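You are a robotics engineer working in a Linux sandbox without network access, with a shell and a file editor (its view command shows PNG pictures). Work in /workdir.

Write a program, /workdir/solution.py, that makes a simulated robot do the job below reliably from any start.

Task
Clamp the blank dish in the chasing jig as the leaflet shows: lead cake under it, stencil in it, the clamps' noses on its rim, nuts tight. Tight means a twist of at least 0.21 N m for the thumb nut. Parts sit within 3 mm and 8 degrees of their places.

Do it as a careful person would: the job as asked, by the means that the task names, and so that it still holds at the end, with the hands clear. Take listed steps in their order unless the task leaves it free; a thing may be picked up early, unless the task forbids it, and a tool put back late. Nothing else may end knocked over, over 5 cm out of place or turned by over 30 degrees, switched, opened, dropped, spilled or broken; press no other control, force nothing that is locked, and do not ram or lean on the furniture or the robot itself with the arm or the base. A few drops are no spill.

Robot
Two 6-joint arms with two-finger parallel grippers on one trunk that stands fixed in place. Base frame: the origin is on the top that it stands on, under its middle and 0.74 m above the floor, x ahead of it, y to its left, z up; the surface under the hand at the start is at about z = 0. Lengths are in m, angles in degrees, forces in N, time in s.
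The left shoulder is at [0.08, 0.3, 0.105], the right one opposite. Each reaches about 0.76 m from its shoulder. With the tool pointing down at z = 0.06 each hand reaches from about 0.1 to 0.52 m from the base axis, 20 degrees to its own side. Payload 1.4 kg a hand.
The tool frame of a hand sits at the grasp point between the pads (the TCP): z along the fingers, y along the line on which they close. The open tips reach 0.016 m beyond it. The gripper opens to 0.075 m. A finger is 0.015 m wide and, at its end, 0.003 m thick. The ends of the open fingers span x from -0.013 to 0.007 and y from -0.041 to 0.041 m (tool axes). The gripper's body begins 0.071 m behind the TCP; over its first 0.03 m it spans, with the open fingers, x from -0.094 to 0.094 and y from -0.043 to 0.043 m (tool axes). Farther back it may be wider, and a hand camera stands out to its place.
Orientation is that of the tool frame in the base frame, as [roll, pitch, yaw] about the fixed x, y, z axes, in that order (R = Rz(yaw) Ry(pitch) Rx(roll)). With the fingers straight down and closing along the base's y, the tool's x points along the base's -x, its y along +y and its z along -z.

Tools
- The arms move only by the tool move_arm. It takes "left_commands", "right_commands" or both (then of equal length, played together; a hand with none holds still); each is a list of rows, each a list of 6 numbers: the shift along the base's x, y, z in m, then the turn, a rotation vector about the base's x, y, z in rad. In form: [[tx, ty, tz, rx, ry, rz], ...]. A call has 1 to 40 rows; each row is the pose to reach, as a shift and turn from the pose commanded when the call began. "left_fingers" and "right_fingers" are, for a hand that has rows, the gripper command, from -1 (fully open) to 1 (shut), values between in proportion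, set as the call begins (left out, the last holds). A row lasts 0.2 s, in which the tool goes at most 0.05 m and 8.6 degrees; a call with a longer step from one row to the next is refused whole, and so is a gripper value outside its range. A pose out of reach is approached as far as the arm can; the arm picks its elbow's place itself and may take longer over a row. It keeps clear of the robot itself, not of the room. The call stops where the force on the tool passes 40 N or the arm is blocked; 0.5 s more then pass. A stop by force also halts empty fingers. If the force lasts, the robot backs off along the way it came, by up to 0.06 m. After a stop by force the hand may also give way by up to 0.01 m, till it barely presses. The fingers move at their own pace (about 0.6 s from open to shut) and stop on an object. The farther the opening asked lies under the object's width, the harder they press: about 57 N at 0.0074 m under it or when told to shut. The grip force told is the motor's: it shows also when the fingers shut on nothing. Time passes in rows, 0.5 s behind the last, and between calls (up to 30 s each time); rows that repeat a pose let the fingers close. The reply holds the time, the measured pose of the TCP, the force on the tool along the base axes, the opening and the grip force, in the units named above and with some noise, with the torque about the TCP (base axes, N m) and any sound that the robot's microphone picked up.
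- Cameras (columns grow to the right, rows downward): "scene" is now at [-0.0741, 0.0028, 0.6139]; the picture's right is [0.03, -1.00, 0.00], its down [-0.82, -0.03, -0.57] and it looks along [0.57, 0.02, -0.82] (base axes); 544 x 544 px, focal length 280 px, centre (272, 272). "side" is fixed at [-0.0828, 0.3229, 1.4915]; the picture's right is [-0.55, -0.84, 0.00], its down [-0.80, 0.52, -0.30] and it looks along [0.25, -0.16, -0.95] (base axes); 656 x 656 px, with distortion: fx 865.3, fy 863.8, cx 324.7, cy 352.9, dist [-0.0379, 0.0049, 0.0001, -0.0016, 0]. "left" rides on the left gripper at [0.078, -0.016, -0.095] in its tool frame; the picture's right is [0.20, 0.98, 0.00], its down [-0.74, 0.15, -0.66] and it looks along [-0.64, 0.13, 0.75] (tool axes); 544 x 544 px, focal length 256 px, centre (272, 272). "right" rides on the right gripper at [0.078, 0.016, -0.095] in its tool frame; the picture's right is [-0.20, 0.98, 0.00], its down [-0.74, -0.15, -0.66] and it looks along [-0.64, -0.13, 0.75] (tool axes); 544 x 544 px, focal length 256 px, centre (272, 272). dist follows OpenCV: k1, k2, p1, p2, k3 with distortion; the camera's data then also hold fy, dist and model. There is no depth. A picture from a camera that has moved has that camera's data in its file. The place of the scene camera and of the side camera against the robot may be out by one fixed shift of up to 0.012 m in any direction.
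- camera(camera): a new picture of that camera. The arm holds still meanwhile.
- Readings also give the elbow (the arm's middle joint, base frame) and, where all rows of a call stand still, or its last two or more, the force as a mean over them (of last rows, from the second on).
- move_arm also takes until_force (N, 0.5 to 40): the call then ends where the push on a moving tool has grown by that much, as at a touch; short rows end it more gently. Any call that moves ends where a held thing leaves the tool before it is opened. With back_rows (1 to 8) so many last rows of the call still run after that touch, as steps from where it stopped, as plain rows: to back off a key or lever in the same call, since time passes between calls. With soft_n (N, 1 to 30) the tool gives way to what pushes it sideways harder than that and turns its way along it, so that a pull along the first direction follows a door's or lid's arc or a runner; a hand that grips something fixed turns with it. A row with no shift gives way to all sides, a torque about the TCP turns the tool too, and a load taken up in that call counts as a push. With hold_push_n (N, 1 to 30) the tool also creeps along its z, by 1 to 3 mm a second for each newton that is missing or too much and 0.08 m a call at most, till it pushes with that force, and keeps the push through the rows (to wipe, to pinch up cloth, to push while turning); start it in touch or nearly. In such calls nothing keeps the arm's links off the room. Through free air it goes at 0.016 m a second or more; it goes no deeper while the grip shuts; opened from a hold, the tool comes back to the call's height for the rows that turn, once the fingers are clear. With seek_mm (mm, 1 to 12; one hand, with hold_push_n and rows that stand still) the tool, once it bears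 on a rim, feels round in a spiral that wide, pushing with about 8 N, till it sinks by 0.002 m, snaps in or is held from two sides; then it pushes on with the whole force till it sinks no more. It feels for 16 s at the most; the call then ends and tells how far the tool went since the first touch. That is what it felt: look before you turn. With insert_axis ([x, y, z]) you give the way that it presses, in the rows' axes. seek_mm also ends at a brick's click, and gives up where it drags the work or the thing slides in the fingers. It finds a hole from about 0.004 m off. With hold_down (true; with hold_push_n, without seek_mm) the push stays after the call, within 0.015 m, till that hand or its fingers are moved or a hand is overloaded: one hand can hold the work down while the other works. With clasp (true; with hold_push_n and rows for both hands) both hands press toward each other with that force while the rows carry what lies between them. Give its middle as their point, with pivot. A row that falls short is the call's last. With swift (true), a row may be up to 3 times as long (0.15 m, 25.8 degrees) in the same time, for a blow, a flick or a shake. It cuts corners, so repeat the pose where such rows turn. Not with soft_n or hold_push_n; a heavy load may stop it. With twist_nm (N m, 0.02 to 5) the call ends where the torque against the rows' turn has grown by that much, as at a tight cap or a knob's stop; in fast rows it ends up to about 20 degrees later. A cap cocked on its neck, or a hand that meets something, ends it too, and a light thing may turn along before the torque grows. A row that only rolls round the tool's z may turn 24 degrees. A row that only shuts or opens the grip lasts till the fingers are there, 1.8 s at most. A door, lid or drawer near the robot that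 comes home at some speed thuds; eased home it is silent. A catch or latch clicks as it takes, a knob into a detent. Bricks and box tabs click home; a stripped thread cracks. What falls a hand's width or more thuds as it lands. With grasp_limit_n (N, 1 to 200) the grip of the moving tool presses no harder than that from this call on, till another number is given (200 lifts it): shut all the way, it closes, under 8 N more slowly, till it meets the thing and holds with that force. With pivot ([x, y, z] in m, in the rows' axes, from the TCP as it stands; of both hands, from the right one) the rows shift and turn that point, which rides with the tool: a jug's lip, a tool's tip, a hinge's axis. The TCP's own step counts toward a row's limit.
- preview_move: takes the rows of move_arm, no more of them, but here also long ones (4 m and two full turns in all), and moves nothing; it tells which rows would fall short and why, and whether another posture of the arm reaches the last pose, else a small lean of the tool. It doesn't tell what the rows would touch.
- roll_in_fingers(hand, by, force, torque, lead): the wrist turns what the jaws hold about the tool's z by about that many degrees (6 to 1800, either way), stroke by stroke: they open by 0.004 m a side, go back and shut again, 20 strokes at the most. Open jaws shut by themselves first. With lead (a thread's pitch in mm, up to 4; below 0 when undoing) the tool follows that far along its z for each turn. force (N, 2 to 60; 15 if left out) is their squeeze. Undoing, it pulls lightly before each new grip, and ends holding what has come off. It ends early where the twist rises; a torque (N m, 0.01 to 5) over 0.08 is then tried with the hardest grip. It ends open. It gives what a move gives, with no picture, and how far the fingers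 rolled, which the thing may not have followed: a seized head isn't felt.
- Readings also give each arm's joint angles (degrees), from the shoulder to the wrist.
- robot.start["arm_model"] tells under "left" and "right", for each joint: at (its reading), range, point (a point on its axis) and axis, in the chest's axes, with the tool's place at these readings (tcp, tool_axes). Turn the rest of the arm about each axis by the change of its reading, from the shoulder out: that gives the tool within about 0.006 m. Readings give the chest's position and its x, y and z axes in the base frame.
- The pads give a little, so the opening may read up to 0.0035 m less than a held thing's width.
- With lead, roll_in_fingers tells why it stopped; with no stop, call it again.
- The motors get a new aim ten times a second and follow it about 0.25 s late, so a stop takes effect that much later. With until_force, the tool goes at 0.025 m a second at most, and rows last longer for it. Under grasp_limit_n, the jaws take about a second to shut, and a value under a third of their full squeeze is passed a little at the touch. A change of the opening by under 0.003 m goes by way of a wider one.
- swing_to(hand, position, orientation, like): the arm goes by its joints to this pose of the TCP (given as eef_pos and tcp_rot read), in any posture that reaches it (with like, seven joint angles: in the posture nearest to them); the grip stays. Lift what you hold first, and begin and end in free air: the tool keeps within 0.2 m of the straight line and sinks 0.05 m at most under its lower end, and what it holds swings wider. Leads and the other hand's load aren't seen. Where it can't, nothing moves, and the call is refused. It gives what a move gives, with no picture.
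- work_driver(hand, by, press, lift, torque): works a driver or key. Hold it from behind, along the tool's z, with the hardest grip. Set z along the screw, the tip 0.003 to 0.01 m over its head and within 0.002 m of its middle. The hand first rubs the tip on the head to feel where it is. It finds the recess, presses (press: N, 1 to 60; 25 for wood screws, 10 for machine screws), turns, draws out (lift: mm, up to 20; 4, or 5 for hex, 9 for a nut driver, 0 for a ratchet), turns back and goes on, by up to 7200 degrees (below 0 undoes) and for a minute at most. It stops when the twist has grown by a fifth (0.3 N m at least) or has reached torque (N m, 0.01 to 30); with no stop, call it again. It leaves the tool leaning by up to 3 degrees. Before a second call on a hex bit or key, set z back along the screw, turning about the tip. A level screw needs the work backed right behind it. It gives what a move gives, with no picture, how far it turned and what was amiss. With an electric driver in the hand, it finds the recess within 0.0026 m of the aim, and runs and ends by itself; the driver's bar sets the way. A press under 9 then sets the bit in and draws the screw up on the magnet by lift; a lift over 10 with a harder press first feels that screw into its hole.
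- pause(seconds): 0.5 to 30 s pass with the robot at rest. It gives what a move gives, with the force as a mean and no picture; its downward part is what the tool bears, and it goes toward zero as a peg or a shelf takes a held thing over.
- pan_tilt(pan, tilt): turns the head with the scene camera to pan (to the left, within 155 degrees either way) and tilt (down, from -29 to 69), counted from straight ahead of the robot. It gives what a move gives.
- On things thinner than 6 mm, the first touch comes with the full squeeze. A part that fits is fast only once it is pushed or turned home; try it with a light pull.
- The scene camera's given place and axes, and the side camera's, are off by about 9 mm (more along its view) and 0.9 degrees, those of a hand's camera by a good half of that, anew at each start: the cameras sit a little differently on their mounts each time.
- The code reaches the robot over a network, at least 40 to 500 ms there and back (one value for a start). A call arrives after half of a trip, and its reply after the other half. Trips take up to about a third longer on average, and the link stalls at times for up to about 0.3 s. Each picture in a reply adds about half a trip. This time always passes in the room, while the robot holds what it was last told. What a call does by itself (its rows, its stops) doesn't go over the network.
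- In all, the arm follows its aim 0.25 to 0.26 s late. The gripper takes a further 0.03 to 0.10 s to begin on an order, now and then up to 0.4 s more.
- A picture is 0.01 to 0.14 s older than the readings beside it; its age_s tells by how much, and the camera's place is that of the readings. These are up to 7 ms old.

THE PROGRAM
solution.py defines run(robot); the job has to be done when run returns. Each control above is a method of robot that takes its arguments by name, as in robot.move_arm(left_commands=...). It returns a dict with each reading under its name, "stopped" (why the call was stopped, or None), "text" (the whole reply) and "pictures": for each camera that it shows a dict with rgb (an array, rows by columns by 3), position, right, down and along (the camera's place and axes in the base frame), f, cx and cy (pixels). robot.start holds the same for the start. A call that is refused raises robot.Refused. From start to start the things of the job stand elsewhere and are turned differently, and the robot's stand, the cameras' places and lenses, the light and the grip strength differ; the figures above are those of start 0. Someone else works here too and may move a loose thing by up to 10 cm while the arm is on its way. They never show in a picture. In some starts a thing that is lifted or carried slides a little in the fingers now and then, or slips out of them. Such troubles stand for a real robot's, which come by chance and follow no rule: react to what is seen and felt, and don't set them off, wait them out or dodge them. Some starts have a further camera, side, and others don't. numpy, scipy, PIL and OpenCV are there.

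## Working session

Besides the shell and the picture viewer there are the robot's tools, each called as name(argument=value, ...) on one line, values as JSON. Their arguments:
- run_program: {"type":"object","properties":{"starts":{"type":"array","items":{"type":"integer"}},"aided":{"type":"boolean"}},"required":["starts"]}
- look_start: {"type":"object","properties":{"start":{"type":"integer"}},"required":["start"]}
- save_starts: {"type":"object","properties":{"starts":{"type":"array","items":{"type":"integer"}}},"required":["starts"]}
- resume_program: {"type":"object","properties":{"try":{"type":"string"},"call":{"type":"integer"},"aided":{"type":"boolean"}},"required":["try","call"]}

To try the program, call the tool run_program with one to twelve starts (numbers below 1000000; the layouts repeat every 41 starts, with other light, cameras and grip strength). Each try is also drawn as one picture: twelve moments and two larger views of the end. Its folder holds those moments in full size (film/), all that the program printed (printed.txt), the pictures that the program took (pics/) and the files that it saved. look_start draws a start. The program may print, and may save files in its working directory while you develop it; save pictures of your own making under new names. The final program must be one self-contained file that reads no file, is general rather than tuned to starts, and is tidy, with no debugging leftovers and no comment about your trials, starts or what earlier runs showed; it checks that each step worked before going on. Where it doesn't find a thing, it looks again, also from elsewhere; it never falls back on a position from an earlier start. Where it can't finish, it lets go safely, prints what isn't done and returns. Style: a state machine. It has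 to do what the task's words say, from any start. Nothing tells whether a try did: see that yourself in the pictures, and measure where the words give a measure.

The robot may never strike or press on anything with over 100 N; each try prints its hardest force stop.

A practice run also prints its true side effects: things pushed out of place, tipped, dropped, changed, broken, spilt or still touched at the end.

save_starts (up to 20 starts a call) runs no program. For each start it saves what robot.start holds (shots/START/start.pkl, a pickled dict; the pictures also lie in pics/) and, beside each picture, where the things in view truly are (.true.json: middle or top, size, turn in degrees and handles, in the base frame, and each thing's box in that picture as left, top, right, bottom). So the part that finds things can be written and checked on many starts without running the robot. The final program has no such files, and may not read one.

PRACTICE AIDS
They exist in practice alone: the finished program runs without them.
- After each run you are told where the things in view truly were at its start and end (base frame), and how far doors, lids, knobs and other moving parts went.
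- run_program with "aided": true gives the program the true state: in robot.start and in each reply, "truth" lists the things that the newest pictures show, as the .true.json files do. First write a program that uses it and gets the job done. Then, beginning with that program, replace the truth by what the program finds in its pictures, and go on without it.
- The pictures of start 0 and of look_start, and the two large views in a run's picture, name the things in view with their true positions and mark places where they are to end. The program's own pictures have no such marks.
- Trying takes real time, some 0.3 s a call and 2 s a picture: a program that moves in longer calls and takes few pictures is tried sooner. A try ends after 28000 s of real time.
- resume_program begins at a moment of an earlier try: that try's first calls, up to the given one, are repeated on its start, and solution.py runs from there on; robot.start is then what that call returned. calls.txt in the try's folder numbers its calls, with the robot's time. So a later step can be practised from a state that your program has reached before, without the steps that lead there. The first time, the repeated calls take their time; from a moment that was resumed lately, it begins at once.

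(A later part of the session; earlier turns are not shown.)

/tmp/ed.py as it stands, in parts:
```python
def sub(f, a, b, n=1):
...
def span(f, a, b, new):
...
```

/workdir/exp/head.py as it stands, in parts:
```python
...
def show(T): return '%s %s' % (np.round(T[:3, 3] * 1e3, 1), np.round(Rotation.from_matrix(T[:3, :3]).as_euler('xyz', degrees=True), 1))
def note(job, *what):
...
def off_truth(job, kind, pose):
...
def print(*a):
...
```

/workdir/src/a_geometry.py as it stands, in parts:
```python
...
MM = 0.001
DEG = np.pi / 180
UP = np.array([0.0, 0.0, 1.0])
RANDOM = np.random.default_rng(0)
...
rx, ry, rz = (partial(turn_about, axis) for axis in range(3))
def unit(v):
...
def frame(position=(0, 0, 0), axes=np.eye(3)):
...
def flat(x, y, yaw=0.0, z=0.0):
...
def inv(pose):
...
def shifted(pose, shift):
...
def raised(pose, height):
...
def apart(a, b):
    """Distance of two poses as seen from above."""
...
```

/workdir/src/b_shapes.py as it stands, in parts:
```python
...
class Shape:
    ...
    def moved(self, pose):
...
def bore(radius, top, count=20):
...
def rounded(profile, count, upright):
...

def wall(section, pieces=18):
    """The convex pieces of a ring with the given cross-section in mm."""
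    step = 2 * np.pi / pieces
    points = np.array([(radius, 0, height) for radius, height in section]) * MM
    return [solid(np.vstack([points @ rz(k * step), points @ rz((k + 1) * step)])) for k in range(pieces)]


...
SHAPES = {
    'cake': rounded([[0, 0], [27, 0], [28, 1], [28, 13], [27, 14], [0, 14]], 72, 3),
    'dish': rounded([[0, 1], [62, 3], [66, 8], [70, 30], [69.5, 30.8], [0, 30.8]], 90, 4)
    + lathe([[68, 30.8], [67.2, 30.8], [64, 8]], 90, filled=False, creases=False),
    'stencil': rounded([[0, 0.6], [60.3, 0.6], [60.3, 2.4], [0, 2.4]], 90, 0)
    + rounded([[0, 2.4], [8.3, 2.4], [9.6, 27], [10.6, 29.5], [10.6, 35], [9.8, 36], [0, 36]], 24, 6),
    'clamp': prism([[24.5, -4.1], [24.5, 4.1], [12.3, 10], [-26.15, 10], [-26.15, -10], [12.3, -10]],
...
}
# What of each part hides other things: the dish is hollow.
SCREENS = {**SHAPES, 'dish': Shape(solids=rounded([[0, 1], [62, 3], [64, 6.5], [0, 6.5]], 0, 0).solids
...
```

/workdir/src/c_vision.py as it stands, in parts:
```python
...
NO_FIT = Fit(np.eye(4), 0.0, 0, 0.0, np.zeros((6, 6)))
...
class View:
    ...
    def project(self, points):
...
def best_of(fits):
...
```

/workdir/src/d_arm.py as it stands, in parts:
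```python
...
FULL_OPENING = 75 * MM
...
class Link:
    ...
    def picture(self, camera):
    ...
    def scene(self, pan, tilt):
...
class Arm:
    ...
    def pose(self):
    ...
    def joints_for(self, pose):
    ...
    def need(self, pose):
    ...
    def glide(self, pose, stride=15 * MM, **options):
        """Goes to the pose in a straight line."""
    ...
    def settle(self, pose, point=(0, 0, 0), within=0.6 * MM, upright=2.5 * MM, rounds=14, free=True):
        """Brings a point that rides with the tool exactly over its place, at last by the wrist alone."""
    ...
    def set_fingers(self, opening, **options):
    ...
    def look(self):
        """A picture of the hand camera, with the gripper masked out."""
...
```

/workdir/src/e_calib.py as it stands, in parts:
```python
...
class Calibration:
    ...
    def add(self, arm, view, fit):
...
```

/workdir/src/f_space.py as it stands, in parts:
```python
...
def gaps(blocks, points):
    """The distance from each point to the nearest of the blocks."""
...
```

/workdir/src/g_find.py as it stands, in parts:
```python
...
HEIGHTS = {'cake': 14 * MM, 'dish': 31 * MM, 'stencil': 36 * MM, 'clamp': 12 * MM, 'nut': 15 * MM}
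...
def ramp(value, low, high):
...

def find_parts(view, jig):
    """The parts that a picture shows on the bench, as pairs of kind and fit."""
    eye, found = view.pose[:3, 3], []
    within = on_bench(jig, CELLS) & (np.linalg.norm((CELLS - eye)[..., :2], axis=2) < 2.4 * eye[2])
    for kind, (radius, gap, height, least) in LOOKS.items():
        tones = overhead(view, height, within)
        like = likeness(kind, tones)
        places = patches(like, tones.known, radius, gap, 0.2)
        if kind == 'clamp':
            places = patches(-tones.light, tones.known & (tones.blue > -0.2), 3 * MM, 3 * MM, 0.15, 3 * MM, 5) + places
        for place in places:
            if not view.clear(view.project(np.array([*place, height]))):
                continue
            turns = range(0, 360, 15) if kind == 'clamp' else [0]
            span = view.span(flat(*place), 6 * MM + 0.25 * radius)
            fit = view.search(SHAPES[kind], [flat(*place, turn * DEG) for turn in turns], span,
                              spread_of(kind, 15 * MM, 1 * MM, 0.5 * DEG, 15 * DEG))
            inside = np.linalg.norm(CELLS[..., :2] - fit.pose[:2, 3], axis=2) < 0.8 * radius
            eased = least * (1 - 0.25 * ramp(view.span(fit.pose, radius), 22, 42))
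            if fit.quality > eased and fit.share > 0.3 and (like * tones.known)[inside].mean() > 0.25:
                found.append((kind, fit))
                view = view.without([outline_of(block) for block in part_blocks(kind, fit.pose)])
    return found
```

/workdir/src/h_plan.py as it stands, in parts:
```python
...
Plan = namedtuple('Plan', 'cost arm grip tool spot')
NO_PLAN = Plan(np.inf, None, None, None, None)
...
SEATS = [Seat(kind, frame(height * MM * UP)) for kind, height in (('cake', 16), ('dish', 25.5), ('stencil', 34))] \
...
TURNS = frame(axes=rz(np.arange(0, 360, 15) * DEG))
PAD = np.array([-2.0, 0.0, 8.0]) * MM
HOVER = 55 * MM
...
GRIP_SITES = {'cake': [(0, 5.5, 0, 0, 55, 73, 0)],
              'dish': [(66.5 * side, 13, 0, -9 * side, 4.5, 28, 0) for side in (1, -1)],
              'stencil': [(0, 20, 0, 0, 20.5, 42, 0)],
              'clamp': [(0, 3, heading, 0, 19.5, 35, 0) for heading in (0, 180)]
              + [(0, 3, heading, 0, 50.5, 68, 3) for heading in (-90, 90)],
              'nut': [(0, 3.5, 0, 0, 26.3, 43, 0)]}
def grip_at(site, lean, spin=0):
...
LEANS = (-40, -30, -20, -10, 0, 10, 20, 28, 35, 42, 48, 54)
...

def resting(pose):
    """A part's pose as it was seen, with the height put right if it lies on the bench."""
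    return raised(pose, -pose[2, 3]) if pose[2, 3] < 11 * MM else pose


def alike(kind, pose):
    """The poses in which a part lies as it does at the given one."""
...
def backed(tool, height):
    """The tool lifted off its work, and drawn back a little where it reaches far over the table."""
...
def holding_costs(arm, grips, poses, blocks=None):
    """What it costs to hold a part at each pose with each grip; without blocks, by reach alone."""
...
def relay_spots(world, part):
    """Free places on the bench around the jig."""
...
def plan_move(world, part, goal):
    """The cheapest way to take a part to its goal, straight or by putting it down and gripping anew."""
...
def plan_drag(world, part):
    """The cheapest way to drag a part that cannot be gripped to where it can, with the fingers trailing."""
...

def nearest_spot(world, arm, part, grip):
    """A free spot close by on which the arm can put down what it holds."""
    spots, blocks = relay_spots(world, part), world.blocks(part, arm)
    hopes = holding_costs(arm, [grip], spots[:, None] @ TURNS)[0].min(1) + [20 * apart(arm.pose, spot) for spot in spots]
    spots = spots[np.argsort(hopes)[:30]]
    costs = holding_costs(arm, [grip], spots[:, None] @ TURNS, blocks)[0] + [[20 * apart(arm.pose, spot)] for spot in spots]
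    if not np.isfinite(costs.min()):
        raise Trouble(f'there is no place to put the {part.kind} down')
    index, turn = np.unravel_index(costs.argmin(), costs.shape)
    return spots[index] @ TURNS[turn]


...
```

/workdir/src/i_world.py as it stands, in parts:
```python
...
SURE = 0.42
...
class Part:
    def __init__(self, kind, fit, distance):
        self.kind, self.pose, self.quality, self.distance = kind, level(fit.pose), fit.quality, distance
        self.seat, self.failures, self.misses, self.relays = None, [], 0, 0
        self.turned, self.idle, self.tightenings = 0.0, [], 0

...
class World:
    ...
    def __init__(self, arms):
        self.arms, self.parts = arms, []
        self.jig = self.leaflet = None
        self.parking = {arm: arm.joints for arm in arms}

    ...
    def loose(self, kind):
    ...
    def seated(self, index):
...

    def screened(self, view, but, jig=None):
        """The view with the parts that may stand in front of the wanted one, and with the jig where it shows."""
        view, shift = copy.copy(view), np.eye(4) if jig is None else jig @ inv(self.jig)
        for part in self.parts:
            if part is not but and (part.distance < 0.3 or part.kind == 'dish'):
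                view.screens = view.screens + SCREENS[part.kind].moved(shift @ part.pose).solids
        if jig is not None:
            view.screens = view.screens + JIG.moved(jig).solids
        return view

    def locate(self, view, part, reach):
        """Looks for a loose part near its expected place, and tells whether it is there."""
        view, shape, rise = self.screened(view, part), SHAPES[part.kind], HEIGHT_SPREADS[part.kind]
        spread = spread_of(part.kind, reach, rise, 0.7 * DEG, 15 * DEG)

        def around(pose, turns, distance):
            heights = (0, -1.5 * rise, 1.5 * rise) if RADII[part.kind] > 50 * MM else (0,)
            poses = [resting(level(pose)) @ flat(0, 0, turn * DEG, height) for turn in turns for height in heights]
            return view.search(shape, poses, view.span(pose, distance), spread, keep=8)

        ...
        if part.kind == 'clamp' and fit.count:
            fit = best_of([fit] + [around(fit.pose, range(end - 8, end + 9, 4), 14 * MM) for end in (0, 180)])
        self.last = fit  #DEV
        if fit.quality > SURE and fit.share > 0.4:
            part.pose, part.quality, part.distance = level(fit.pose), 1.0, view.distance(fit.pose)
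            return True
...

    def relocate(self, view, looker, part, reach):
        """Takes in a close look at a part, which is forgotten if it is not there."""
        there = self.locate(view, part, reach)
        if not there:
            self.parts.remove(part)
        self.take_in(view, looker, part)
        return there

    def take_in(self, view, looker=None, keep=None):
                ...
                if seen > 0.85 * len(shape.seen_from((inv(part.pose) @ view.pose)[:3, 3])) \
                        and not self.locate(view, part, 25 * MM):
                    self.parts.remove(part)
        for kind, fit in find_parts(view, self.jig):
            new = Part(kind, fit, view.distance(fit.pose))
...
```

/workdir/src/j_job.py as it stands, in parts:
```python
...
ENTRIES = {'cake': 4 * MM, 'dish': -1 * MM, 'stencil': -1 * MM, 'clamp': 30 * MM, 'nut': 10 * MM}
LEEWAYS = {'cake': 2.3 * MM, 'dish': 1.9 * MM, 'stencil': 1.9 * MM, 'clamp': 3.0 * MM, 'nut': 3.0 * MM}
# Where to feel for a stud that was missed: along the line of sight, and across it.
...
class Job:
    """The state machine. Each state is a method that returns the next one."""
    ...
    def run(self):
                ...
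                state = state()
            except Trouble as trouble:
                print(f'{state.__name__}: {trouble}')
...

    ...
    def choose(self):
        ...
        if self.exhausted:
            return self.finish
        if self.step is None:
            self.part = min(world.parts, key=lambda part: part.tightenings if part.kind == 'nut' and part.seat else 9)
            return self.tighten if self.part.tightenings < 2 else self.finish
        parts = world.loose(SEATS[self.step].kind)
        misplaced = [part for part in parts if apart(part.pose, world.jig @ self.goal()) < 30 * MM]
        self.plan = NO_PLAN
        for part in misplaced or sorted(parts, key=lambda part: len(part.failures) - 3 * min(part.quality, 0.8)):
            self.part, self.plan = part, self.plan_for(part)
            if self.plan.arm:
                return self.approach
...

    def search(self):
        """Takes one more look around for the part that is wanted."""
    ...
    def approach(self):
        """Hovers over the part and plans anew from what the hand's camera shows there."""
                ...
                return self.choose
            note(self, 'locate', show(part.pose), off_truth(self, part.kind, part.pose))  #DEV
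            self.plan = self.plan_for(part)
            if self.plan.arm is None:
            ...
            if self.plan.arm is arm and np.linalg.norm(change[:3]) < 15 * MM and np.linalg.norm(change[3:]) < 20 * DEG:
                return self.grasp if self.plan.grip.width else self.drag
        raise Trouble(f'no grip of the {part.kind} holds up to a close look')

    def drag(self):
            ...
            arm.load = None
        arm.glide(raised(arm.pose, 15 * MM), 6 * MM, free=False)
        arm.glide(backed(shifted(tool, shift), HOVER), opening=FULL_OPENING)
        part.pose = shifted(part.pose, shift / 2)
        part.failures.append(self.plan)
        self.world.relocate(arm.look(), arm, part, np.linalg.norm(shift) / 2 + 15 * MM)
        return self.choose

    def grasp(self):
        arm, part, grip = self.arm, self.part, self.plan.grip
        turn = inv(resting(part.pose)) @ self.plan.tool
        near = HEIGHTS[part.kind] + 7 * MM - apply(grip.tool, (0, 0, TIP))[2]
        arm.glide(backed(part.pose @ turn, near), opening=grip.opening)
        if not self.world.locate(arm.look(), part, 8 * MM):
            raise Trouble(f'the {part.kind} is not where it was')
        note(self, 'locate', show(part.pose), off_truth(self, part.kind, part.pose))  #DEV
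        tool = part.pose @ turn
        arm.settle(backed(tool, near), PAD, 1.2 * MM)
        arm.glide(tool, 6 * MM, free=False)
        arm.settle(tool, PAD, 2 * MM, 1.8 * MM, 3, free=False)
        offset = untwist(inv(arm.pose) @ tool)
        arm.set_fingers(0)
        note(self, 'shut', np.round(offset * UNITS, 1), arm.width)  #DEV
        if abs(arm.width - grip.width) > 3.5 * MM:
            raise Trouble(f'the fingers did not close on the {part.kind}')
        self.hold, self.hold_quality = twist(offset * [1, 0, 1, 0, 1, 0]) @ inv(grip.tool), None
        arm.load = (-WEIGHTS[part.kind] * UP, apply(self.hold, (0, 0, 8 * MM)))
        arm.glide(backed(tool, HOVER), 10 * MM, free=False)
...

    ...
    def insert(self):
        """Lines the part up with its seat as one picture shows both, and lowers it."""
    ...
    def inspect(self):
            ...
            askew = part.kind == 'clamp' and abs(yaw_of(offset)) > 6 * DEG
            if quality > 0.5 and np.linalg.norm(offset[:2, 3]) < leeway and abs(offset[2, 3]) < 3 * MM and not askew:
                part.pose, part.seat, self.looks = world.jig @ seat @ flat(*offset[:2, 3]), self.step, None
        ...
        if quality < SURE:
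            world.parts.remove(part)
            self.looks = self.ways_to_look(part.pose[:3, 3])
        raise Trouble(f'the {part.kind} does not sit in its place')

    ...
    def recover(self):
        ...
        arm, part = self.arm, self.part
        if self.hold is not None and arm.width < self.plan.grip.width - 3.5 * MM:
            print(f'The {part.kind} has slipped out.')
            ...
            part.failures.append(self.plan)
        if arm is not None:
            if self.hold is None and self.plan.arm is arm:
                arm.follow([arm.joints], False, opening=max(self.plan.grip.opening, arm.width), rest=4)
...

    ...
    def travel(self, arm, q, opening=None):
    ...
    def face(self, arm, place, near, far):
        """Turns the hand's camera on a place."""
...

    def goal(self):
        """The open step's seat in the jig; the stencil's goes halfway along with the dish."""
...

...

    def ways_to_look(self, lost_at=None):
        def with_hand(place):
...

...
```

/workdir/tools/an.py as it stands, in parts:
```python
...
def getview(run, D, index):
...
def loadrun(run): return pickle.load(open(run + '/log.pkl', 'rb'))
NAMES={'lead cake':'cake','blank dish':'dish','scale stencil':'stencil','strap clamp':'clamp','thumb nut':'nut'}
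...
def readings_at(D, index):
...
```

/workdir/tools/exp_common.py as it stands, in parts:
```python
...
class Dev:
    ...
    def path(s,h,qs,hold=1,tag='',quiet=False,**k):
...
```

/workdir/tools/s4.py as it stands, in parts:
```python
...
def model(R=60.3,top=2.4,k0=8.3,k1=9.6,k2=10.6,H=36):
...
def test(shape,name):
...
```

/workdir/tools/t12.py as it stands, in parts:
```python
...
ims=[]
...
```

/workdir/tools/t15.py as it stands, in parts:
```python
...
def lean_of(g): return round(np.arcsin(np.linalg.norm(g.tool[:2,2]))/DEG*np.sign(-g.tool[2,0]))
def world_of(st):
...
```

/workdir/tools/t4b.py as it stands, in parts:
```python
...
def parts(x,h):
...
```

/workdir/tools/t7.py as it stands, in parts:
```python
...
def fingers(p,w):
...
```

View /workdir/v/m.png

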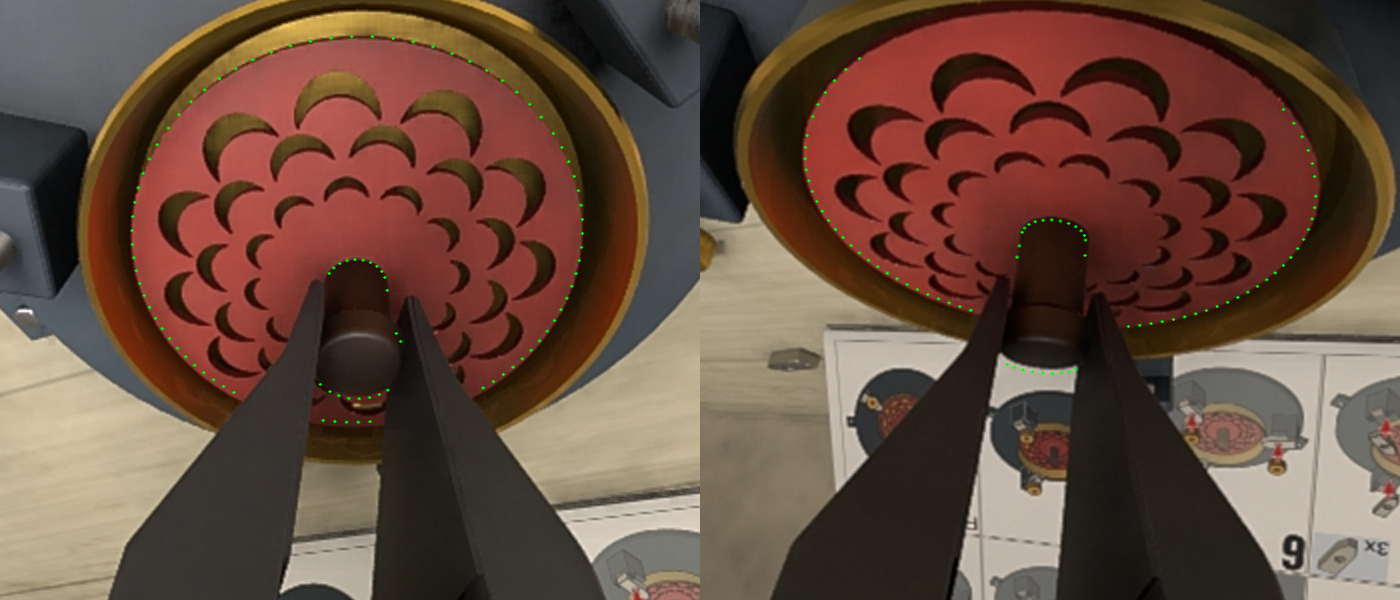

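```bash
cd /workdir && export OMP_NUM_THREADS=1 OPENBLAS_NUM_THREADS=1 && cat > /tmp/t.py <<'EOF'
import sys; sys.path.insert(0,'tools')
from s4 import *
test(model(R=60.6,top=2.8),'a'); test(model(R=60.7,top=2.8),'b'); test(model(R=60.7,top=2.8,H=35),'c'); test(model(R=60.7,top=3.2,H=35),'d')
EOF
python3 /tmp/t.py
```

```text
a [-0.15  0.08 -0.15  0.86] [0.7  0.41 0.47 0.06]
b [ 0.02  0.08 -0.29  0.86] [0.7  0.41 0.45 0.06]
c [ 0.18  0.06 -0.18  0.81] [0.59 0.41 0.44 0.03]
d [ 0.29  0.06 -0.53  0.79] [0.59 0.4  0.5  0.04]
```

```bash
cd /workdir && export OMP_NUM_THREADS=1 OPENBLAS_NUM_THREADS=1 && cat > tools/s5.py <<'EOF'
import sys; sys.path.insert(0,'tools')
from an import *
import os
for f in sorted(glob.glob('runs/0[12]*_start*')):
    if int(f[5:8])<16: continue
    if not os.path.exists(f+'/printed.txt') or 'slipped' not in open(f+'/printed.txt').read(): continue
    try: D=loadrun(f)
    except Exception: print(f,'no log', [l.strip() for l in open(f+'/printed.txt') if 'slipped' in l]); continue
    L=D['log']
    for i,(c,a,r,p) in enumerate(L):
        if c!='move_arm' or i<2: continue
        h='left' if 'left_commands' in a else 'right'
        prev=readings_at(D,i-1)
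        if 'left the tool' in str(r.get('stopped')) or (prev[h+'_gripper_width']>0.003 and r[h+'_gripper_width']<0.002 and h+'_fingers' not in a):
            pos=np.array(r[h+'_eef_pos']); after=None
            for l in L[i:]:
                for t in l[2].get('truth',[]):
                    if t['name'] in NAMES and np.linalg.norm(np.array(t['centre'])[:2]-pos[:2])<0.07 and after is None and l[0]=='camera': after=t
            print(f,i,'w %.0f'%(prev[h+'_gripper_width']*1e3),'from',np.round(np.array(prev[h+'_eef_pos'])*1e3),'at',np.round(pos*1e3),'t %.1f'%(r['t']-prev['t']),after and (after['name'],after['centre'],after['tilt']))
EOF
python3 tools/s5.py; grep -h -E "slipped" runs/01[6-9]*/printed.txt runs/02*/printed.txt | sort | uniq -c
```

```text
runs/019_start12 91 w 4 from [306. 648.  29.] at [313. 654.  84.] t 3.6 ('blank dish', [0.379, 0.651, 0.016], 0)
runs/019_start4 154 w 20 from [ 300. -293.   16.] at [ 300. -294.   73.] t 2.6 ('strap clamp', [0.305, -0.294, 0.006], 0)
runs/020_start2 no log ['The clamp has slipped out.']
runs/020_start8 no log ['The nut has slipped out.']
runs/022_start16 105 w 21 from [657. 401.  47.] at [642. 398. 100.] t 4.0 ('scale stencil', [0.654, 0.398, 0.018], 0)
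runs/022_start18 369 w 25 from [ 198. -288.   24.] at [ 198. -288.   79.] t 3.5 ('thumb nut', [0.203, -0.289, 0.008], 0)
runs/022_start22 158 w 20 from [390. 592.  33.] at [394. 593.  78.] t 3.3 ('scale stencil', [0.391, 0.612, 0.018], 0)
runs/022_start22 248 w 19 from [181. 170.  21.] at [182. 169.  77.] t 2.9 ('strap clamp', [0.175, 0.177, 0.006], 180)
runs/022_start25 221 w 19 from [ 350. -224.   72.] at [ 341. -143.  100.] t 2.7 None
      4 The clamp has slipped out.
      1 The dish has slipped out.
      2 The nut has slipped out.
      2 The stencil has slipped out.
```

```bash
cd /workdir && export OMP_NUM_THREADS=1 OPENBLAS_NUM_THREADS=1 && python3 - <<'EOF'
import json,glob,collections,pickle
c=collections.Counter()
for f in glob.glob('shots/*/pics/*scene.true.json'):
    for t in json.load(open(f)): c[t['name'],t.get('tilt')]+=1
print(c)
for s in (22,25,18):
    D=pickle.load(open(f'runs/022_start{s}/log.pkl','rb')); last={}
    for i,l in enumerate(D['log']):
        for t in l[2].get('truth',[]):
            if t.get('tilt',0)>20: last.setdefault((t['name'],tuple(round(x,2) for x in t['centre']),t['tilt']),[]).append(i)
    print(s,{k:(v[0],v[-1]) for k,v in last.items()})
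EOF
grep -n -A22 "clamp is not held" runs/022_start22/notes.txt | cut -c1-170; grep -n -A25 "clamp has slipped" runs/022_start25/notes.txt | cut -c1-200
```

```text
223:>> grasp: the clamp is not held as it was
224-249 t608 recover
225->> The clamp has slipped out.
226-251 t613 choose
227-251 t613 search
228-253 t618 cl(578,47 q0.71) cl(10,-333 q0.62) cl(175,176 q0.68) nu(237,-104 q0.95) nu(293,152 q1.00) nu(451,176 q1.00)
229-253 t618 choose
230-253 t618 approach
231-253 t618 plan clamp left [172.6 176.3  17.3] [180.    0.  171.3] 3.2 0.0195 False
232-255 t626 locate [176.5 177.9  -0.2] [  0.    0.  174.2] off [ 1.9  0.9 -0.2] yaw 1 tilt 180
233-255 t626 grasp
234-257 t632 locate [176.6 177.8  -0.5] [  0.    0.  173.2] off [ 2.1  0.7 -0.5] yaw 0 tilt 180
235-260 t638 shut [ 0.1  0.1  0.2  0.  -0.1 -0.1] 0.0194
236-262 t641 hold 262 [-0.3  0.3 -0.1] [ 0.3 -0.5  0.5] 0.68 73 off [ 0.9  1.4 -0.6] yaw -0 tilt 180
237-262 t641 carry
238-263 t646 insert
239-264 t646 jig 264 [0.3 4.3 1.2] [0.6 0.2 0.1] 0.61 170
240-264 t646 hold 264 [ 0.  0. -0.] [ 0.  -0.1  0. ] 0.66 73 off [2.1 2.  0.7] yaw -1 tilt 179
241-264 t646 miss [  1.5   3.9 -18.8]
242-267 t650 jig 267 [1.1 3.8 1.2] [ 0.7 -0.1  0.2] 0.72 127
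243-267 t650 hold 267 [-1.4  0.2  2.6] [ 0.1 -3.1  0.7] 0.68 74 off [ 1.3  0.2 -2.9] yaw -1 tilt 179
244-267 t650 miss [1.8 1.4 3.5]
245-271 t655 jig 271 [0.2 2.4 1. ] [ 0.5 -0.2  0.1] 0.87 112
186:>> The clamp has slipped out.
187-223 t537 choose
188-223 t537 approach
189-223 t537 plan clamp right [ 398.5 -156.5   18.2] [-180.    10.  -108.1] 2.1 0.0195 False
190-226 t543 not located
191-226 t543 choose
192-226 t543 approach
193-226 t543 plan clamp right [ 353.8 -219.3   17.3] [-180.     0.  -116.8] 1.9 0.0195 False
194-228 t551 locate [ 356.5 -217.9   -1.5] [ 0.   0.  65.4] off [ 2.4 -0.3 -1.5] yaw 1 tilt 0
195-228 t551 grasp
196-230 t557 locate [ 357.3 -217.4   -0.8] [ 0.   0.  65.4] off [ 3.1  0.1 -0.8] yaw 1 tilt 0
197-232 t561 shut [ 0.9 -0.3  0.6 -0.1  0.3  0.2] 0.0194
198-234 t564 hold 234 [-0.8 -0.2 -0.2] [-0.1 -0.5  0.1] 0.79 75 off [ 2.4 -0.6  1. ] yaw 0 tilt 0
199-234 t564 carry
200-235 t568 insert
201-236 t568 jig 236 [-1.5  0.4 -0.3] [-0.2  0.1  0. ] 0.82 316
202-236 t568 hold 236 [0.3 0.  0.4] [-0.   0.6  0. ] 0.69 76 off [0.3 0.3 0.2] yaw 0 tilt 3
203-236 t568 miss [ -2.7  -0.9 -21.1]
204-239 t572 jig 239 [0.  1.3 0.3] [ 0. -0. -0.] 0.85 291
205-239 t572 hold 239 [ 0.   0.1 -0. ] [-0.   0.1  0. ] 0.77 76 off [1.5 1.3 0.3] yaw 1 tilt 3
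206-239 t572 miss [0.5 0.9 1.9]
207-242 t575 jig 242 [0.1 1.1 0.4] [ 0.  -0.  -0.1] 0.91 268
208-242 t575 hold 242 [ 0.1  0.  -0.1] [-0.  0.  0.] 0.77 76 off [1.2 0.9 0.4] yaw 1 tilt 3
209-242 t575 miss [-0.2  0.   2. ]
210-243 t578 dipped [-0.7 -0.4 25.3] [ 0.2  0.8 -0.4]
211-244 t581 lower [ 0.3  0.5 12.8] [ 0.1  0.4 -0.1]Traceback (most recent call last):
  File "<stdin>", line 4, in <module>
TypeError: string indices must be integers, not 'str'
```

```bash
cd /workdir && export OMP_NUM_THREADS=1 OPENBLAS_NUM_THREADS=1 && python3 - <<'EOF'
import json,glob,collections,pickle
c=collections.Counter()
for f in glob.glob('shots/*/pics/*scene.true.json'):
    j=json.load(open(f))
    for t in (j if isinstance(j,list) else j['things']): c[t['name'],t.get('tilt')]+=1
print(c)
for s in (22,25,18):
    D=pickle.load(open(f'runs/022_start{s}/log.pkl','rb')); last={}
    for i,l in enumerate(D['log']):
        for t in l[2].get('truth',[]):
            if t.get('tilt',0)>20: last.setdefault((t['name'],tuple(round(x,2) for x in t['centre']),t['tilt']),[]).append(i)
    print(s,{k:(v[0],v[-1]) for k,v in last.items()})
EOF
cat > /tmp/t.py <<'EOF'
import sys; sys.path.insert(0,'tools')
from an import *
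run='runs/022_start22'; D=loadrun(run); ims=[]
idx=[v['index'] for v in D['views'] if v['name']!='scene' and 238<v['index']<266]; print(idx)
for i in idx[:8]:
    v=getview(run,D,i); t=[t for t in v.truth if t['name']=='strap clamp']
    t=min(t,key=lambda t:np.linalg.norm(t['centre']-v.tool[:3,3])); u,w=v.project(np.array(t['centre'])); s=int(0.036*v.focal/np.linalg.norm(t['centre']-v.pose[:3,3]))
    im=np.pad(v.rgb[...,::-1],((200,200),(200,200),(0,0)))[int(w)+200-s:int(w)+200+s,int(u)+200-s:int(u)+200+s]
    im=cv2.resize(im,(400,400),interpolation=cv2.INTER_CUBIC); cv2.putText(im,'%d tilt %s'%(i,t['tilt']),(5,20),0,0.6,(0,0,255),2); ims.append(im)
ims+=[ims[0]*0]*(8-len(ims))
cv2.imwrite('v/m.png',np.vstack([np.hstack(ims[:4]),np.hstack(ims[4:])]))
EOF
python3 /tmp/t.py
```

```text
Counter({('thumb nut', 0): 93, ('strap clamp', 0): 92, ('lead cake', 0): 31, ('blank dish', 0): 31, ('scale stencil', 0): 31, ('jig leaflet', 0): 30})
22 {('strap clamp', (0.17, 0.18, 0.01), 180): (248, 260), ('strap clamp', (0.18, 0.18, 0.06), 180): (261, 262), ('strap clamp', (0.29, 0.25, 0.12), 179): (263, 264), ('strap clamp', (0.29, 0.25, 0.1), 179): (265, 267), ('strap clamp', (0.29, 0.26, 0.1), 176): (268, 271), ('strap clamp', (0.29, 0.26, 0.1), 177): (272, 273), ('strap clamp', (0.29, 0.25, 0.09), 177): (274, 274), ('strap clamp', (0.29, 0.25, 0.08), 177): (275, 275), ('strap clamp', (0.29, 0.25, 0.06), 177): (276, 277), ('strap clamp', (0.29, 0.25, 0.06), 180): (278, 739), ('strap clamp', (0.29, 0.25, 0.06), 179): (479, 733)}
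25 {}
18 {}
[240, 242, 249, 253, 255, 257, 262, 264]
```

View /workdir/v/m.png

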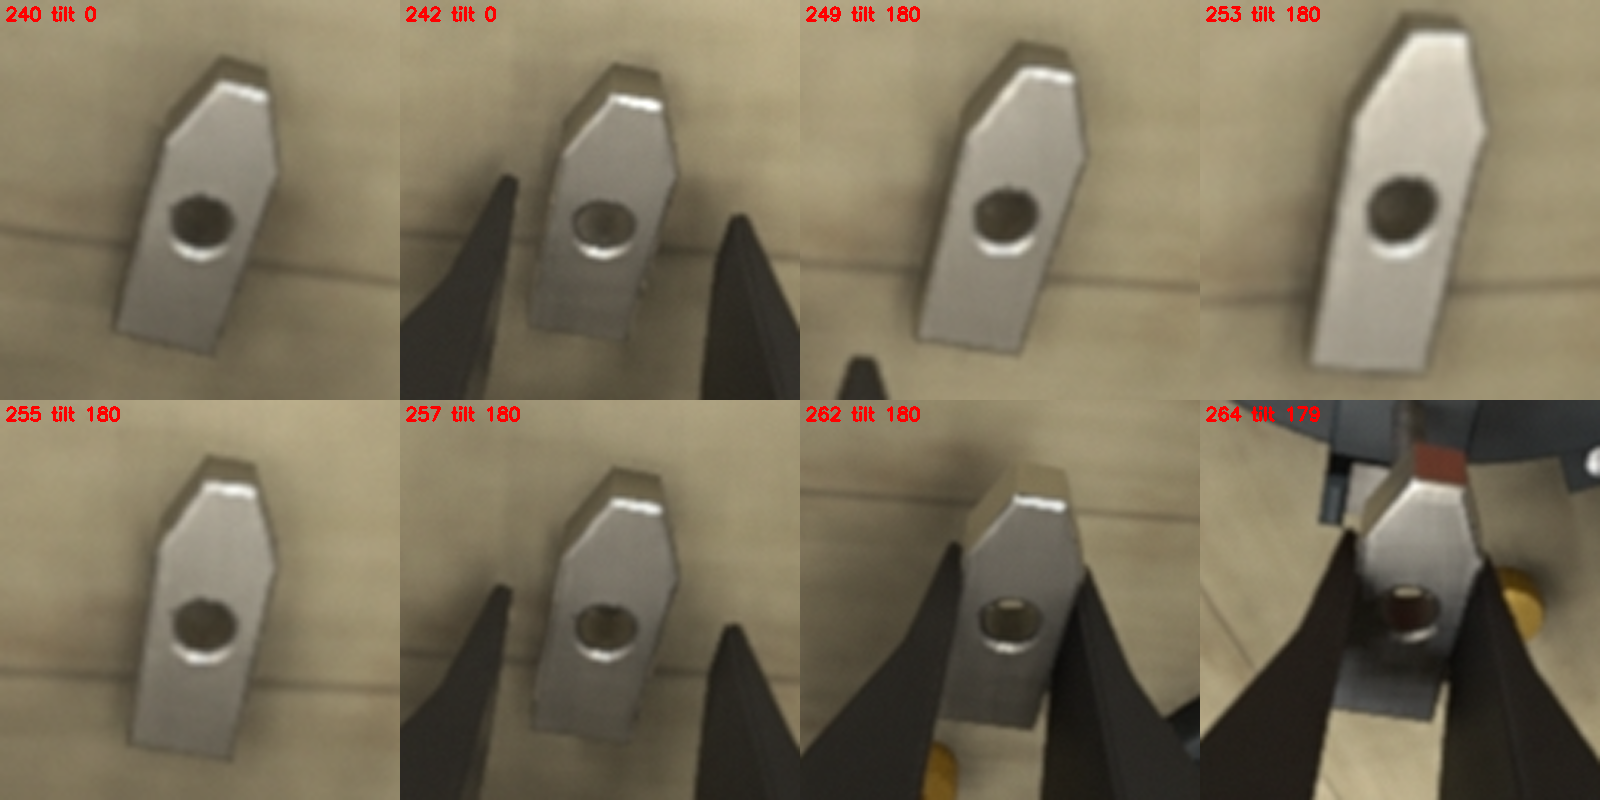

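```bash
cd /workdir && cat > /tmp/e3.py <<'EOF'
import sys; sys.path.insert(0,'tools')
from ed import *
# shapes
sub('b_shapes.py', """rounded([[0, 0.6], [60.3, 0.6], [60.3, 2.4], [0, 2.4]], 90, 0)
    + rounded([[0, 2.4], [8.3, 2.4],""", """rounded([[0, 0.6], [60.6, 0.6], [60.6, 2.8], [0, 2.8]], 90, 0)
    + rounded([[0, 2.8], [8.3, 2.8],""")
sub('b_shapes.py', "def wall(section, pieces=18):", '''def on_side(shape, radius, height, width):
    """A bored part as it lies when tipped, with its bore along y; sizes in mm."""
    shape = shape + bore(radius, height).moved(frame(height * MM * UP, rx(np.pi)))
    return shape.moved(frame(np.array([0, height, width]) * MM / 2, rx(np.pi / 2)))


def wall(section, pieces=18):''')
sub('b_shapes.py', "# What of each part hides", """TIPPED = {'clamp': on_side(SHAPES['clamp'], 5.2, 12.3, 20), 'nut': on_side(SHAPES['nut'], 4.1, 15.25, 27.6)}
# What of each part hides""")
# finding
sub('g_find.py', '''def find_parts(view, jig):
    """The parts that a picture shows on the bench, as pairs of kind and fit."""''', '''def find_tipped(view, kind, place, reach):
    """The best fit of a part that lies on its side."""
    poses = [flat(*place, turn * DEG) for turn in range(0, 360 if kind == 'clamp' else 180, 10)]
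    spread = (reach, reach, 1 * MM, 0.7 * DEG, 0.7 * DEG, 15 * DEG)
    return view.search(TIPPED[kind], poses, view.span(poses[0], reach), spread, keep=8)


def find_parts(view, jig, upset):
    """The parts that a picture shows on the bench, as pairs of kind and fit; upset kinds may be tipped."""''')
sub('g_find.py', """            inside = np.linalg""", """            if kind in upset:
                fit = best_of([fit, find_tipped(view, kind, place, 15 * MM)])
            inside = np.linalg""")
# world
sub('i_world.py', "        self.seat, self.failures, self.misses, self.relays = None, [], 0, 0", "        self.origin, self.tipped = self.pose, False\n        self.seat, self.failures, self.misses, self.relays = None, [], 0, 0")
sub('i_world.py', "        self.arms, self.parts = arms, []", "        self.arms, self.parts, self.upset = arms, [], set()")
sub('i_world.py', """        self.last = fit  #DEV
        if fit.quality > SURE and fit.share > 0.4:
""", """        tipped = find_tipped(view, part.kind, part.pose[:2, 3], reach) if part.kind in self.upset else NO_FIT
        self.last = fit, tipped  #DEV
        fit = best_of([fit, tipped])
        if fit.quality > SURE and fit.share > 0.4:
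            part.tipped = fit is tipped
""")
sub('i_world.py', "find_parts(view, self.jig):", "find_parts(view, self.jig, self.upset):")
sub('i_world.py', """        if not there:
            self.parts.remove(part)
""", """        if not there:
            self.forget(part)
""")
sub('i_world.py', """                        and not self.locate(view, part, 25 * MM):
                    self.parts.remove(part)""", """                        and not self.locate(view, part, 25 * MM):
                    self.forget(part)""")
sub('i_world.py', "    def screened(self, view, but, jig=None):", """    def forget(self, part):
        self.parts = [other for other in self.parts if other is not part]

    def screened(self, view, but, jig=None):""")
# planning
sub('h_plan.py', "def nearest_spot(world", '''def plan_topple(world, part):
    """The cheapest way to push over a part that lies on its side, with the flank of the shut fingers."""
    best, pose = NO_PLAN, resting(part.pose)
    pushes = [grip_at((0, TOPPLE_HEIGHTS[part.kind], heading, 0, 0, 0, 0), lean) for heading in (0, 180) for lean in LEANS]
    for arm, way in itertools.product(world.arms, (pose[:3, 1], -pose[:3, 1])):
        blocks, start = world.blocks(but=part, mover=arm), shifted(pose, -17 * MM * way)
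        spot = shifted(pose, 16 * MM * way)
        costs = holding_costs(arm, pushes, np.array([start, shifted(start, topple_stroke(way))]), blocks).sum(1)
        costs += 20 * ramp(-gaps(blocks, spot[:3, 3] + 8 * MM * UP), -25 * MM, -10 * MM)
        costs += sum(3.0 for tried in part.failures if tried.arm is arm and tried.spot is not None
                     and apart(tried.spot, spot) < 10 * MM)
        if costs.min() < best.cost:
            best = Plan(costs.min(), arm, pushes[costs.argmin()], start @ pushes[costs.argmin()].tool, spot)
    return best


def topple_stroke(way):
    """The fingertips rise as they push, so that their friction helps the part over."""
    return 28 * MM * way + 18 * MM * UP


def nearest_spot(world''')
sub('h_plan.py', "\n\ndef resting(pose):", "TOPPLE_HEIGHTS = {'clamp': 7, 'nut': 13}\n\n\ndef resting(pose):")
# job
sub('j_job.py', "                return self.grasp if self.plan.grip.width else self.drag", "                return self.grasp if self.plan.grip.width else self.topple if part.tipped else self.drag")
span('j_job.py', "        arm.glide(raised(arm.pose, 15 * MM), 6 * MM, free=False)\n        arm.glide(backed(shifted(tool, shift), HOVER)", "    def grasp(self):", '''        arm.glide(raised(arm.pose, 15 * MM), 6 * MM, free=False)
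        return self.withdraw

    def topple(self):
        """Pushes over a part that has fallen on its side."""
        arm, tool = self.arm, self.plan.tool
        arm.glide(backed(tool, 30 * MM), opening=0.0)
        arm.settle(backed(tool, 22 * MM), PAD, 1.5 * MM, rounds=6)
        arm.glide(tool, 6 * MM, free=False)
        way = unit((self.plan.spot - resting(self.part.pose))[:3, 3])
        note(self, 'topple', np.round((arm.pose - tool)[:3, 3] / MM, 1), way)  #DEV
        arm.glide(shifted(tool, topple_stroke(way)), 3 * MM, free=False)
        return self.withdraw

    def withdraw(self):
        """Lifts the hand after a drag or a push, and looks how far the part has gone."""
        arm, part = self.arm, self.part
        shift = (self.plan.spot - resting(part.pose))[:3, 3]
        arm.glide(backed(shifted(self.plan.tool, shift), HOVER))
        arm.set_fingers(FULL_OPENING)
        part.pose = shifted(part.pose, shift / 2)
        part.failures.append(self.plan)
        self.world.relocate(arm.look(), arm, part, np.linalg.norm(shift) / 2 + 20 * MM)
        return self.choose

''')
sub('j_job.py', """        if not self.world.locate(arm.look(), part, 8 * MM):
            raise""", """        if not self.world.locate(arm.look(), part, 8 * MM) or part.tipped:
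            raise""")
sub('j_job.py', "        tool = part.pose @ turn\n", "        part.origin, tool = part.pose, part.pose @ turn\n")
span('j_job.py', "        if self.hold is not None and arm.width < self.plan.grip.width - 3.5 * MM:", "        if arm is not None:\n            if self.hold is None", '''        slipped = self.hold is not None and arm.width < self.plan.grip.width - 3.5 * MM
        if slipped:
            print(f'The {part.kind} has slipped out.')
            self.looks = self.ways_to_look(arm.pose[:3, 3] * [1, 1, 0])
            part.pose, self.hold, arm.load = part.origin, None, None
        if part is not None:
            part.failures.append(self.plan)
            self.world.upset |= {part.kind} & TIPPED.keys()
''')
sub('j_job.py', """            return self.finish
        return self.choose if self.calibrated else self.find_fixtures
""", '''            return self.finish
        return self.retrieve if slipped else self.choose if self.calibrated else self.find_fixtures

    def retrieve(self):
        """Looks for a part that has slipped out, first where it was picked up."""
        self.face(self.arm, self.part.pose[:3, 3], 0.15, 0.22)
        self.world.relocate(self.arm.look(), self.arm, self.part, 45 * MM)
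        note(self, 'retrieved', self.part in self.world.parts, self.part.tipped, show(self.part.pose), [round(f.quality, 2) for f in self.world.last])  #DEV
        return self.choose
''')
sub('j_job.py', "            world.parts.remove(part)\n            self.looks = self.ways_to_look(part.pose[:3, 3])", "            world.forget(part)\n            self.looks = self.ways_to_look(part.pose[:3, 3])")
span('j_job.py', "    def goal(self):", "    def ways_to_look", '''    def places(self):
        """Where in the jig the open step's part belongs; dish and stencil also in the middle of what they lie on."""
        kind, seat = SEATS[self.step]
        if kind in ('dish', 'stencil'):
            return [seat, shifted(seat, (inv(self.world.jig) @ self.world.seated(self.step - 1).pose)[:3, 3] * [1, 1, 0])]
        return [seat]

    def goal(self):
        return np.mean(self.places(), axis=0)

    def plan_for(self, part):
        if part.tipped:
            return plan_topple(self.world, part) if len(part.failures) < 12 else NO_PLAN
        plan = plan_move(self.world, part, self.world.jig @ self.goal())
        if plan.cost > 35 and len(part.failures) < 8:
            plan = min(plan, plan_drag(self.world, part), key=lambda option: option.cost)
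        return plan

''')
sub('j_job.py', "            if quality > 0.5 and np.linalg.norm(offset[:2, 3]) < leeway and abs(offset[2, 3]) < 3 * MM and not askew:",
"            centred = all(apart(seat @ offset, middle) < leeway for middle in self.places())\n            if quality > 0.5 and centred and abs(offset[2, 3]) < 3 * MM and not askew:")
sub('j_job.py', "'dish': 1.9 * MM, 'stencil': 1.9 * MM, 'clamp'", "'dish': 2.1 * MM, 'stencil': 2.1 * MM, 'clamp'")
sub('j_job.py', "            note(self, 'locate', show(part.pose), off_truth(self, part.kind, part.pose))  #DEV\n            self.plan", "            note(self, 'locate', show(part.pose), off_truth(self, part.kind, part.pose), part.tipped, [round(f.quality, 2) for f in world.last])  #DEV\n            self.plan")
sub('j_job.py', "            except Trouble as trouble:", "            except (Trouble, np.linalg.LinAlgError) as trouble:")
EOF
python3 /tmp/e3.py && grep -n "parts.remove" src/*.py; cat > exp/xtip.py <<'EOF'


_choose = Job.choose
def x_choose(self):
    """Tips clamps and nuts on purpose, then lets the program right them."""
    world = self.world
    self.todo = getattr(self, 'todo', ['clamp', 'nut', 'clamp', 'nut', 'clamp', 'nut'])
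    self.tries = getattr(self, 'tries', 0)
    part = getattr(self, 'victim', None)
    if part is not None:
        self.link.picture(self.arm.name)
        print('truth', [(t['name'], t['centre'], t['tilt']) for t in self.link.log[-1][2].get('truth', []) if NAMES.get(t['name']) == part.kind and np.linalg.norm(np.array(t['centre'])[:2] - part.pose[:2, 3]) < 0.08], 'known', part in world.parts, 'tipped', part.tipped, [round(f.quality, 2) for f in world.last])
        near = [p for p in world.loose(part.kind) if apart(p.pose, part.pose) < 0.1]
        self.tries += 1
        if near and self.tries < 5:
            part = self.part = self.victim = min(near, key=lambda p: apart(p.pose, part.pose))
            if part.tipped or part.distance > 0.3 or part.quality < 1:
                self.plan = self.plan_for(part)
                if self.plan.arm: return self.x_approach
                print('no plan')
    self.victim, self.tries = None, 0
    if not self.todo or self.exhausted: return self.finish
    kind = self.todo.pop(0); self.step = 3 if kind == 'clamp' else 6
    grips = [grip_at(site, lean) for site in GRIP_SITES[kind][-2:] for lean in (-40, -33)]
    best = (np.inf,)
    for p in world.loose(kind):
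        for arm in self.arms:
            poses = alike(kind, resting(p.pose)); c = holding_costs(arm, grips, poses, world.blocks(p, arm))
            i, j = np.unravel_index(c.argmin(), c.shape)
            if c.min() < best[0] and p.quality > 0.7: best = (c.min(), p, arm, grips[i], poses[j] @ grips[i].tool)
    if len(best) == 1: print('no grip for', kind); return self.choose
    _, part, arm, grip, tool = best
    self.part, self.arm, self.plan = part, arm, Plan(0, arm, grip, tool, None)
    turn = inv(resting(part.pose)) @ tool
    self.travel(arm, arm.need(backed(tool, HOVER)), FULL_OPENING)
    if not world.relocate(arm.look(), arm, part, 35 * MM): return self.choose
    self.plan = self.plan._replace(tool=resting(part.pose) @ turn)
    self.grasp()
    axis = np.cross(UP, grip.tool[:3, 2] * [1, 1, 0]); axis = unit(axis)
    rolled = frame(axes=cv2.Rodrigues(axis * 75 * DEG)[0]); centre = HEIGHTS[kind] / 2 * UP
    rolled = frame((19 if kind == 'nut' else 16) * MM * UP) @ rolled @ frame(-centre)
    g = grip._replace(tool=rolled @ grip.tool)
    spots = relay_spots(world, part); spots = spots[gaps(world.blocks(part), spots[:, :3, 3]) > 0.07]
    c = holding_costs(arm, [g], spots[:, None] @ TURNS, None)[0] + RANDOM.uniform(0, 2, (len(spots), len(TURNS)))
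    for k in np.argsort(c.ravel())[:200]:
        i, j = np.unravel_index(k, c.shape); spot = spots[i] @ TURNS[j]
        if np.isfinite(holding_costs(arm, [g], spot[None], world.blocks(part, arm))[0, 0]): break
    tool = spot @ g.tool
    self.travel(arm, arm.need(backed(tool, HOVER)))
    arm.glide(tool, 6 * MM, free=False)
    arm.load = self.hold = None
    arm.set_fingers(FULL_OPENING)
    arm.glide(backed(tool, HOVER))
    part.pose = self.victim_pose = spot; world.upset.add(kind); self.victim = part
    return self.retrieve
def x_approach(self):
    state = self.approach()
    return self.choose if state == self.grasp else state
x_choose.__name__ = 'choose'
Job.choose, Job.x_approach = x_choose, x_approach
EOF
./mk.sh exp/xtip.py; export OMP_NUM_THREADS=1 OPENBLAS_NUM_THREADS=1; cat > /tmp/t.py <<'EOF'
import sys; sys.path.insert(0,'tools')
from t15 import *
for st in (0,4):
    w=world_of(st)
    for p in w.loose('clamp')+w.loose('nut'):
        t0=time.time(); d=plan_topple(w,p)
        print(st,p.kind, p.pose[:2,3], d.cost, d.arm and (d.arm.name, lean_of(d.grip), d.tool[:3,3], d.spot[:2,3], d.arm.joints_for(d.tool)/DEG), round(time.time()-t0,1))
g=grip_at(GRIP_SITES['nut'][0],-40); axis=unit(np.cross(UP,g.tool[:3,2]*[1,1,0])); print(g.tool[:3,2], cv2.Rodrigues(axis*75*DEG)[0]@g.tool[:3,2])
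EOF
python3 /tmp/t.py
```

```text
0 clamp [ 0.44 -0.47] 0.8157726251801606 ('right', 0, array([ 0.45, -0.48,  0.02]), array([ 0.43, -0.45]), array([-19.82,  41.83,  70.92,  67.18,  -0.  , -59.82])) 0.2
0 clamp [ 0.48 -0.08] 2.6530960178377265 ('right', 20, array([ 0.46, -0.07,  0.02]), array([ 0.49, -0.08]), array([ 28.03,  37.6 ,  77.18,  50.04, -13.6 , -41.2 ])) 0.1
0 clamp [ 0.38 -0.24] 0.7111323187030081 ('right', 0, array([ 0.37, -0.24,  0.02]), array([ 0.4 , -0.24]), array([ 18.94,  16.62, 109.73,  53.78,  -0.  , -65.06])) 0.2
0 nut [ 0.23 -0.18] 0.713860244865308 ('right', 0, array([ 0.23, -0.17,  0.03]), array([ 0.22, -0.19]), array([ 26.87,  -3.27, 130.85,  52.68,   0.  ,  63.87])) 0.2
0 nut [ 0.15 -0.17] 0.5418851560378655 ('right', 0, array([ 0.15, -0.15,  0.03]), array([ 0.15, -0.18]), array([ 48.79, -10.43, 137.04,  53.69,   0.  ,  46.79])) 0.2
0 nut [ 0.37 -0.3 ] 0.9991602901630412 ('right', 0, array([ 0.35, -0.3 ,  0.03]), array([ 0.38, -0.3 ]), array([ -8.31,   9.31, 117.47,  53.4 ,   0.  ,  79.69])) 0.2
4 clamp [ 0.29 -0.19] 0.18737008100889785 ('right', 0, array([ 0.3 , -0.21,  0.02]), array([ 0.28, -0.18]), array([ 23.52,  10.43, 117.61,  52.13,  -0.  , -13.48])) 0.1
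4 clamp [ 0.3  -0.29] 0.4161323695147786 ('right', 0, array([ 0.31, -0.31,  0.02]), array([ 0.29, -0.28]), array([  5.89,   7.3 , 121.31,  51.58,  -0.  , -45.11])) 0.2
4 clamp [ 0.23 -0.32] 0.8288132604193165 ('right', 0, array([ 0.22, -0.32,  0.02]), array([ 0.25, -0.31]), array([-19.86, -17.22, 143.47,  54.1 ,   0.  ,  61.14])) 0.2
4 nut [ 0.28 -0.1 ] 0.2800354010351111 ('right', 0, array([ 0.26, -0.09,  0.03]), array([ 0.29, -0.1 ]), array([ 49.45,  16.32, 108.64,  55.15,  -0.  , -23.55])) 0.2
4 nut [ 0.34 -0.08] 0.3021242101778958 ('right', 0, array([ 0.35, -0.09,  0.03]), array([ 0.32, -0.08]), array([ 37.92,  30.05,  88.84,  61.12,  -0.  , -21.08])) 0.2
4 nut [ 0.44 -0.12] 1.2012425547961296 ('right', 0, array([ 0.46, -0.12,  0.03]), array([ 0.42, -0.12]), array([ 29.52,  43.61,  66.47,  69.84,  -0.  , -61.48])) 0.2
[-0.64  0.   -0.77] [ 0.57  0.   -0.82]
```

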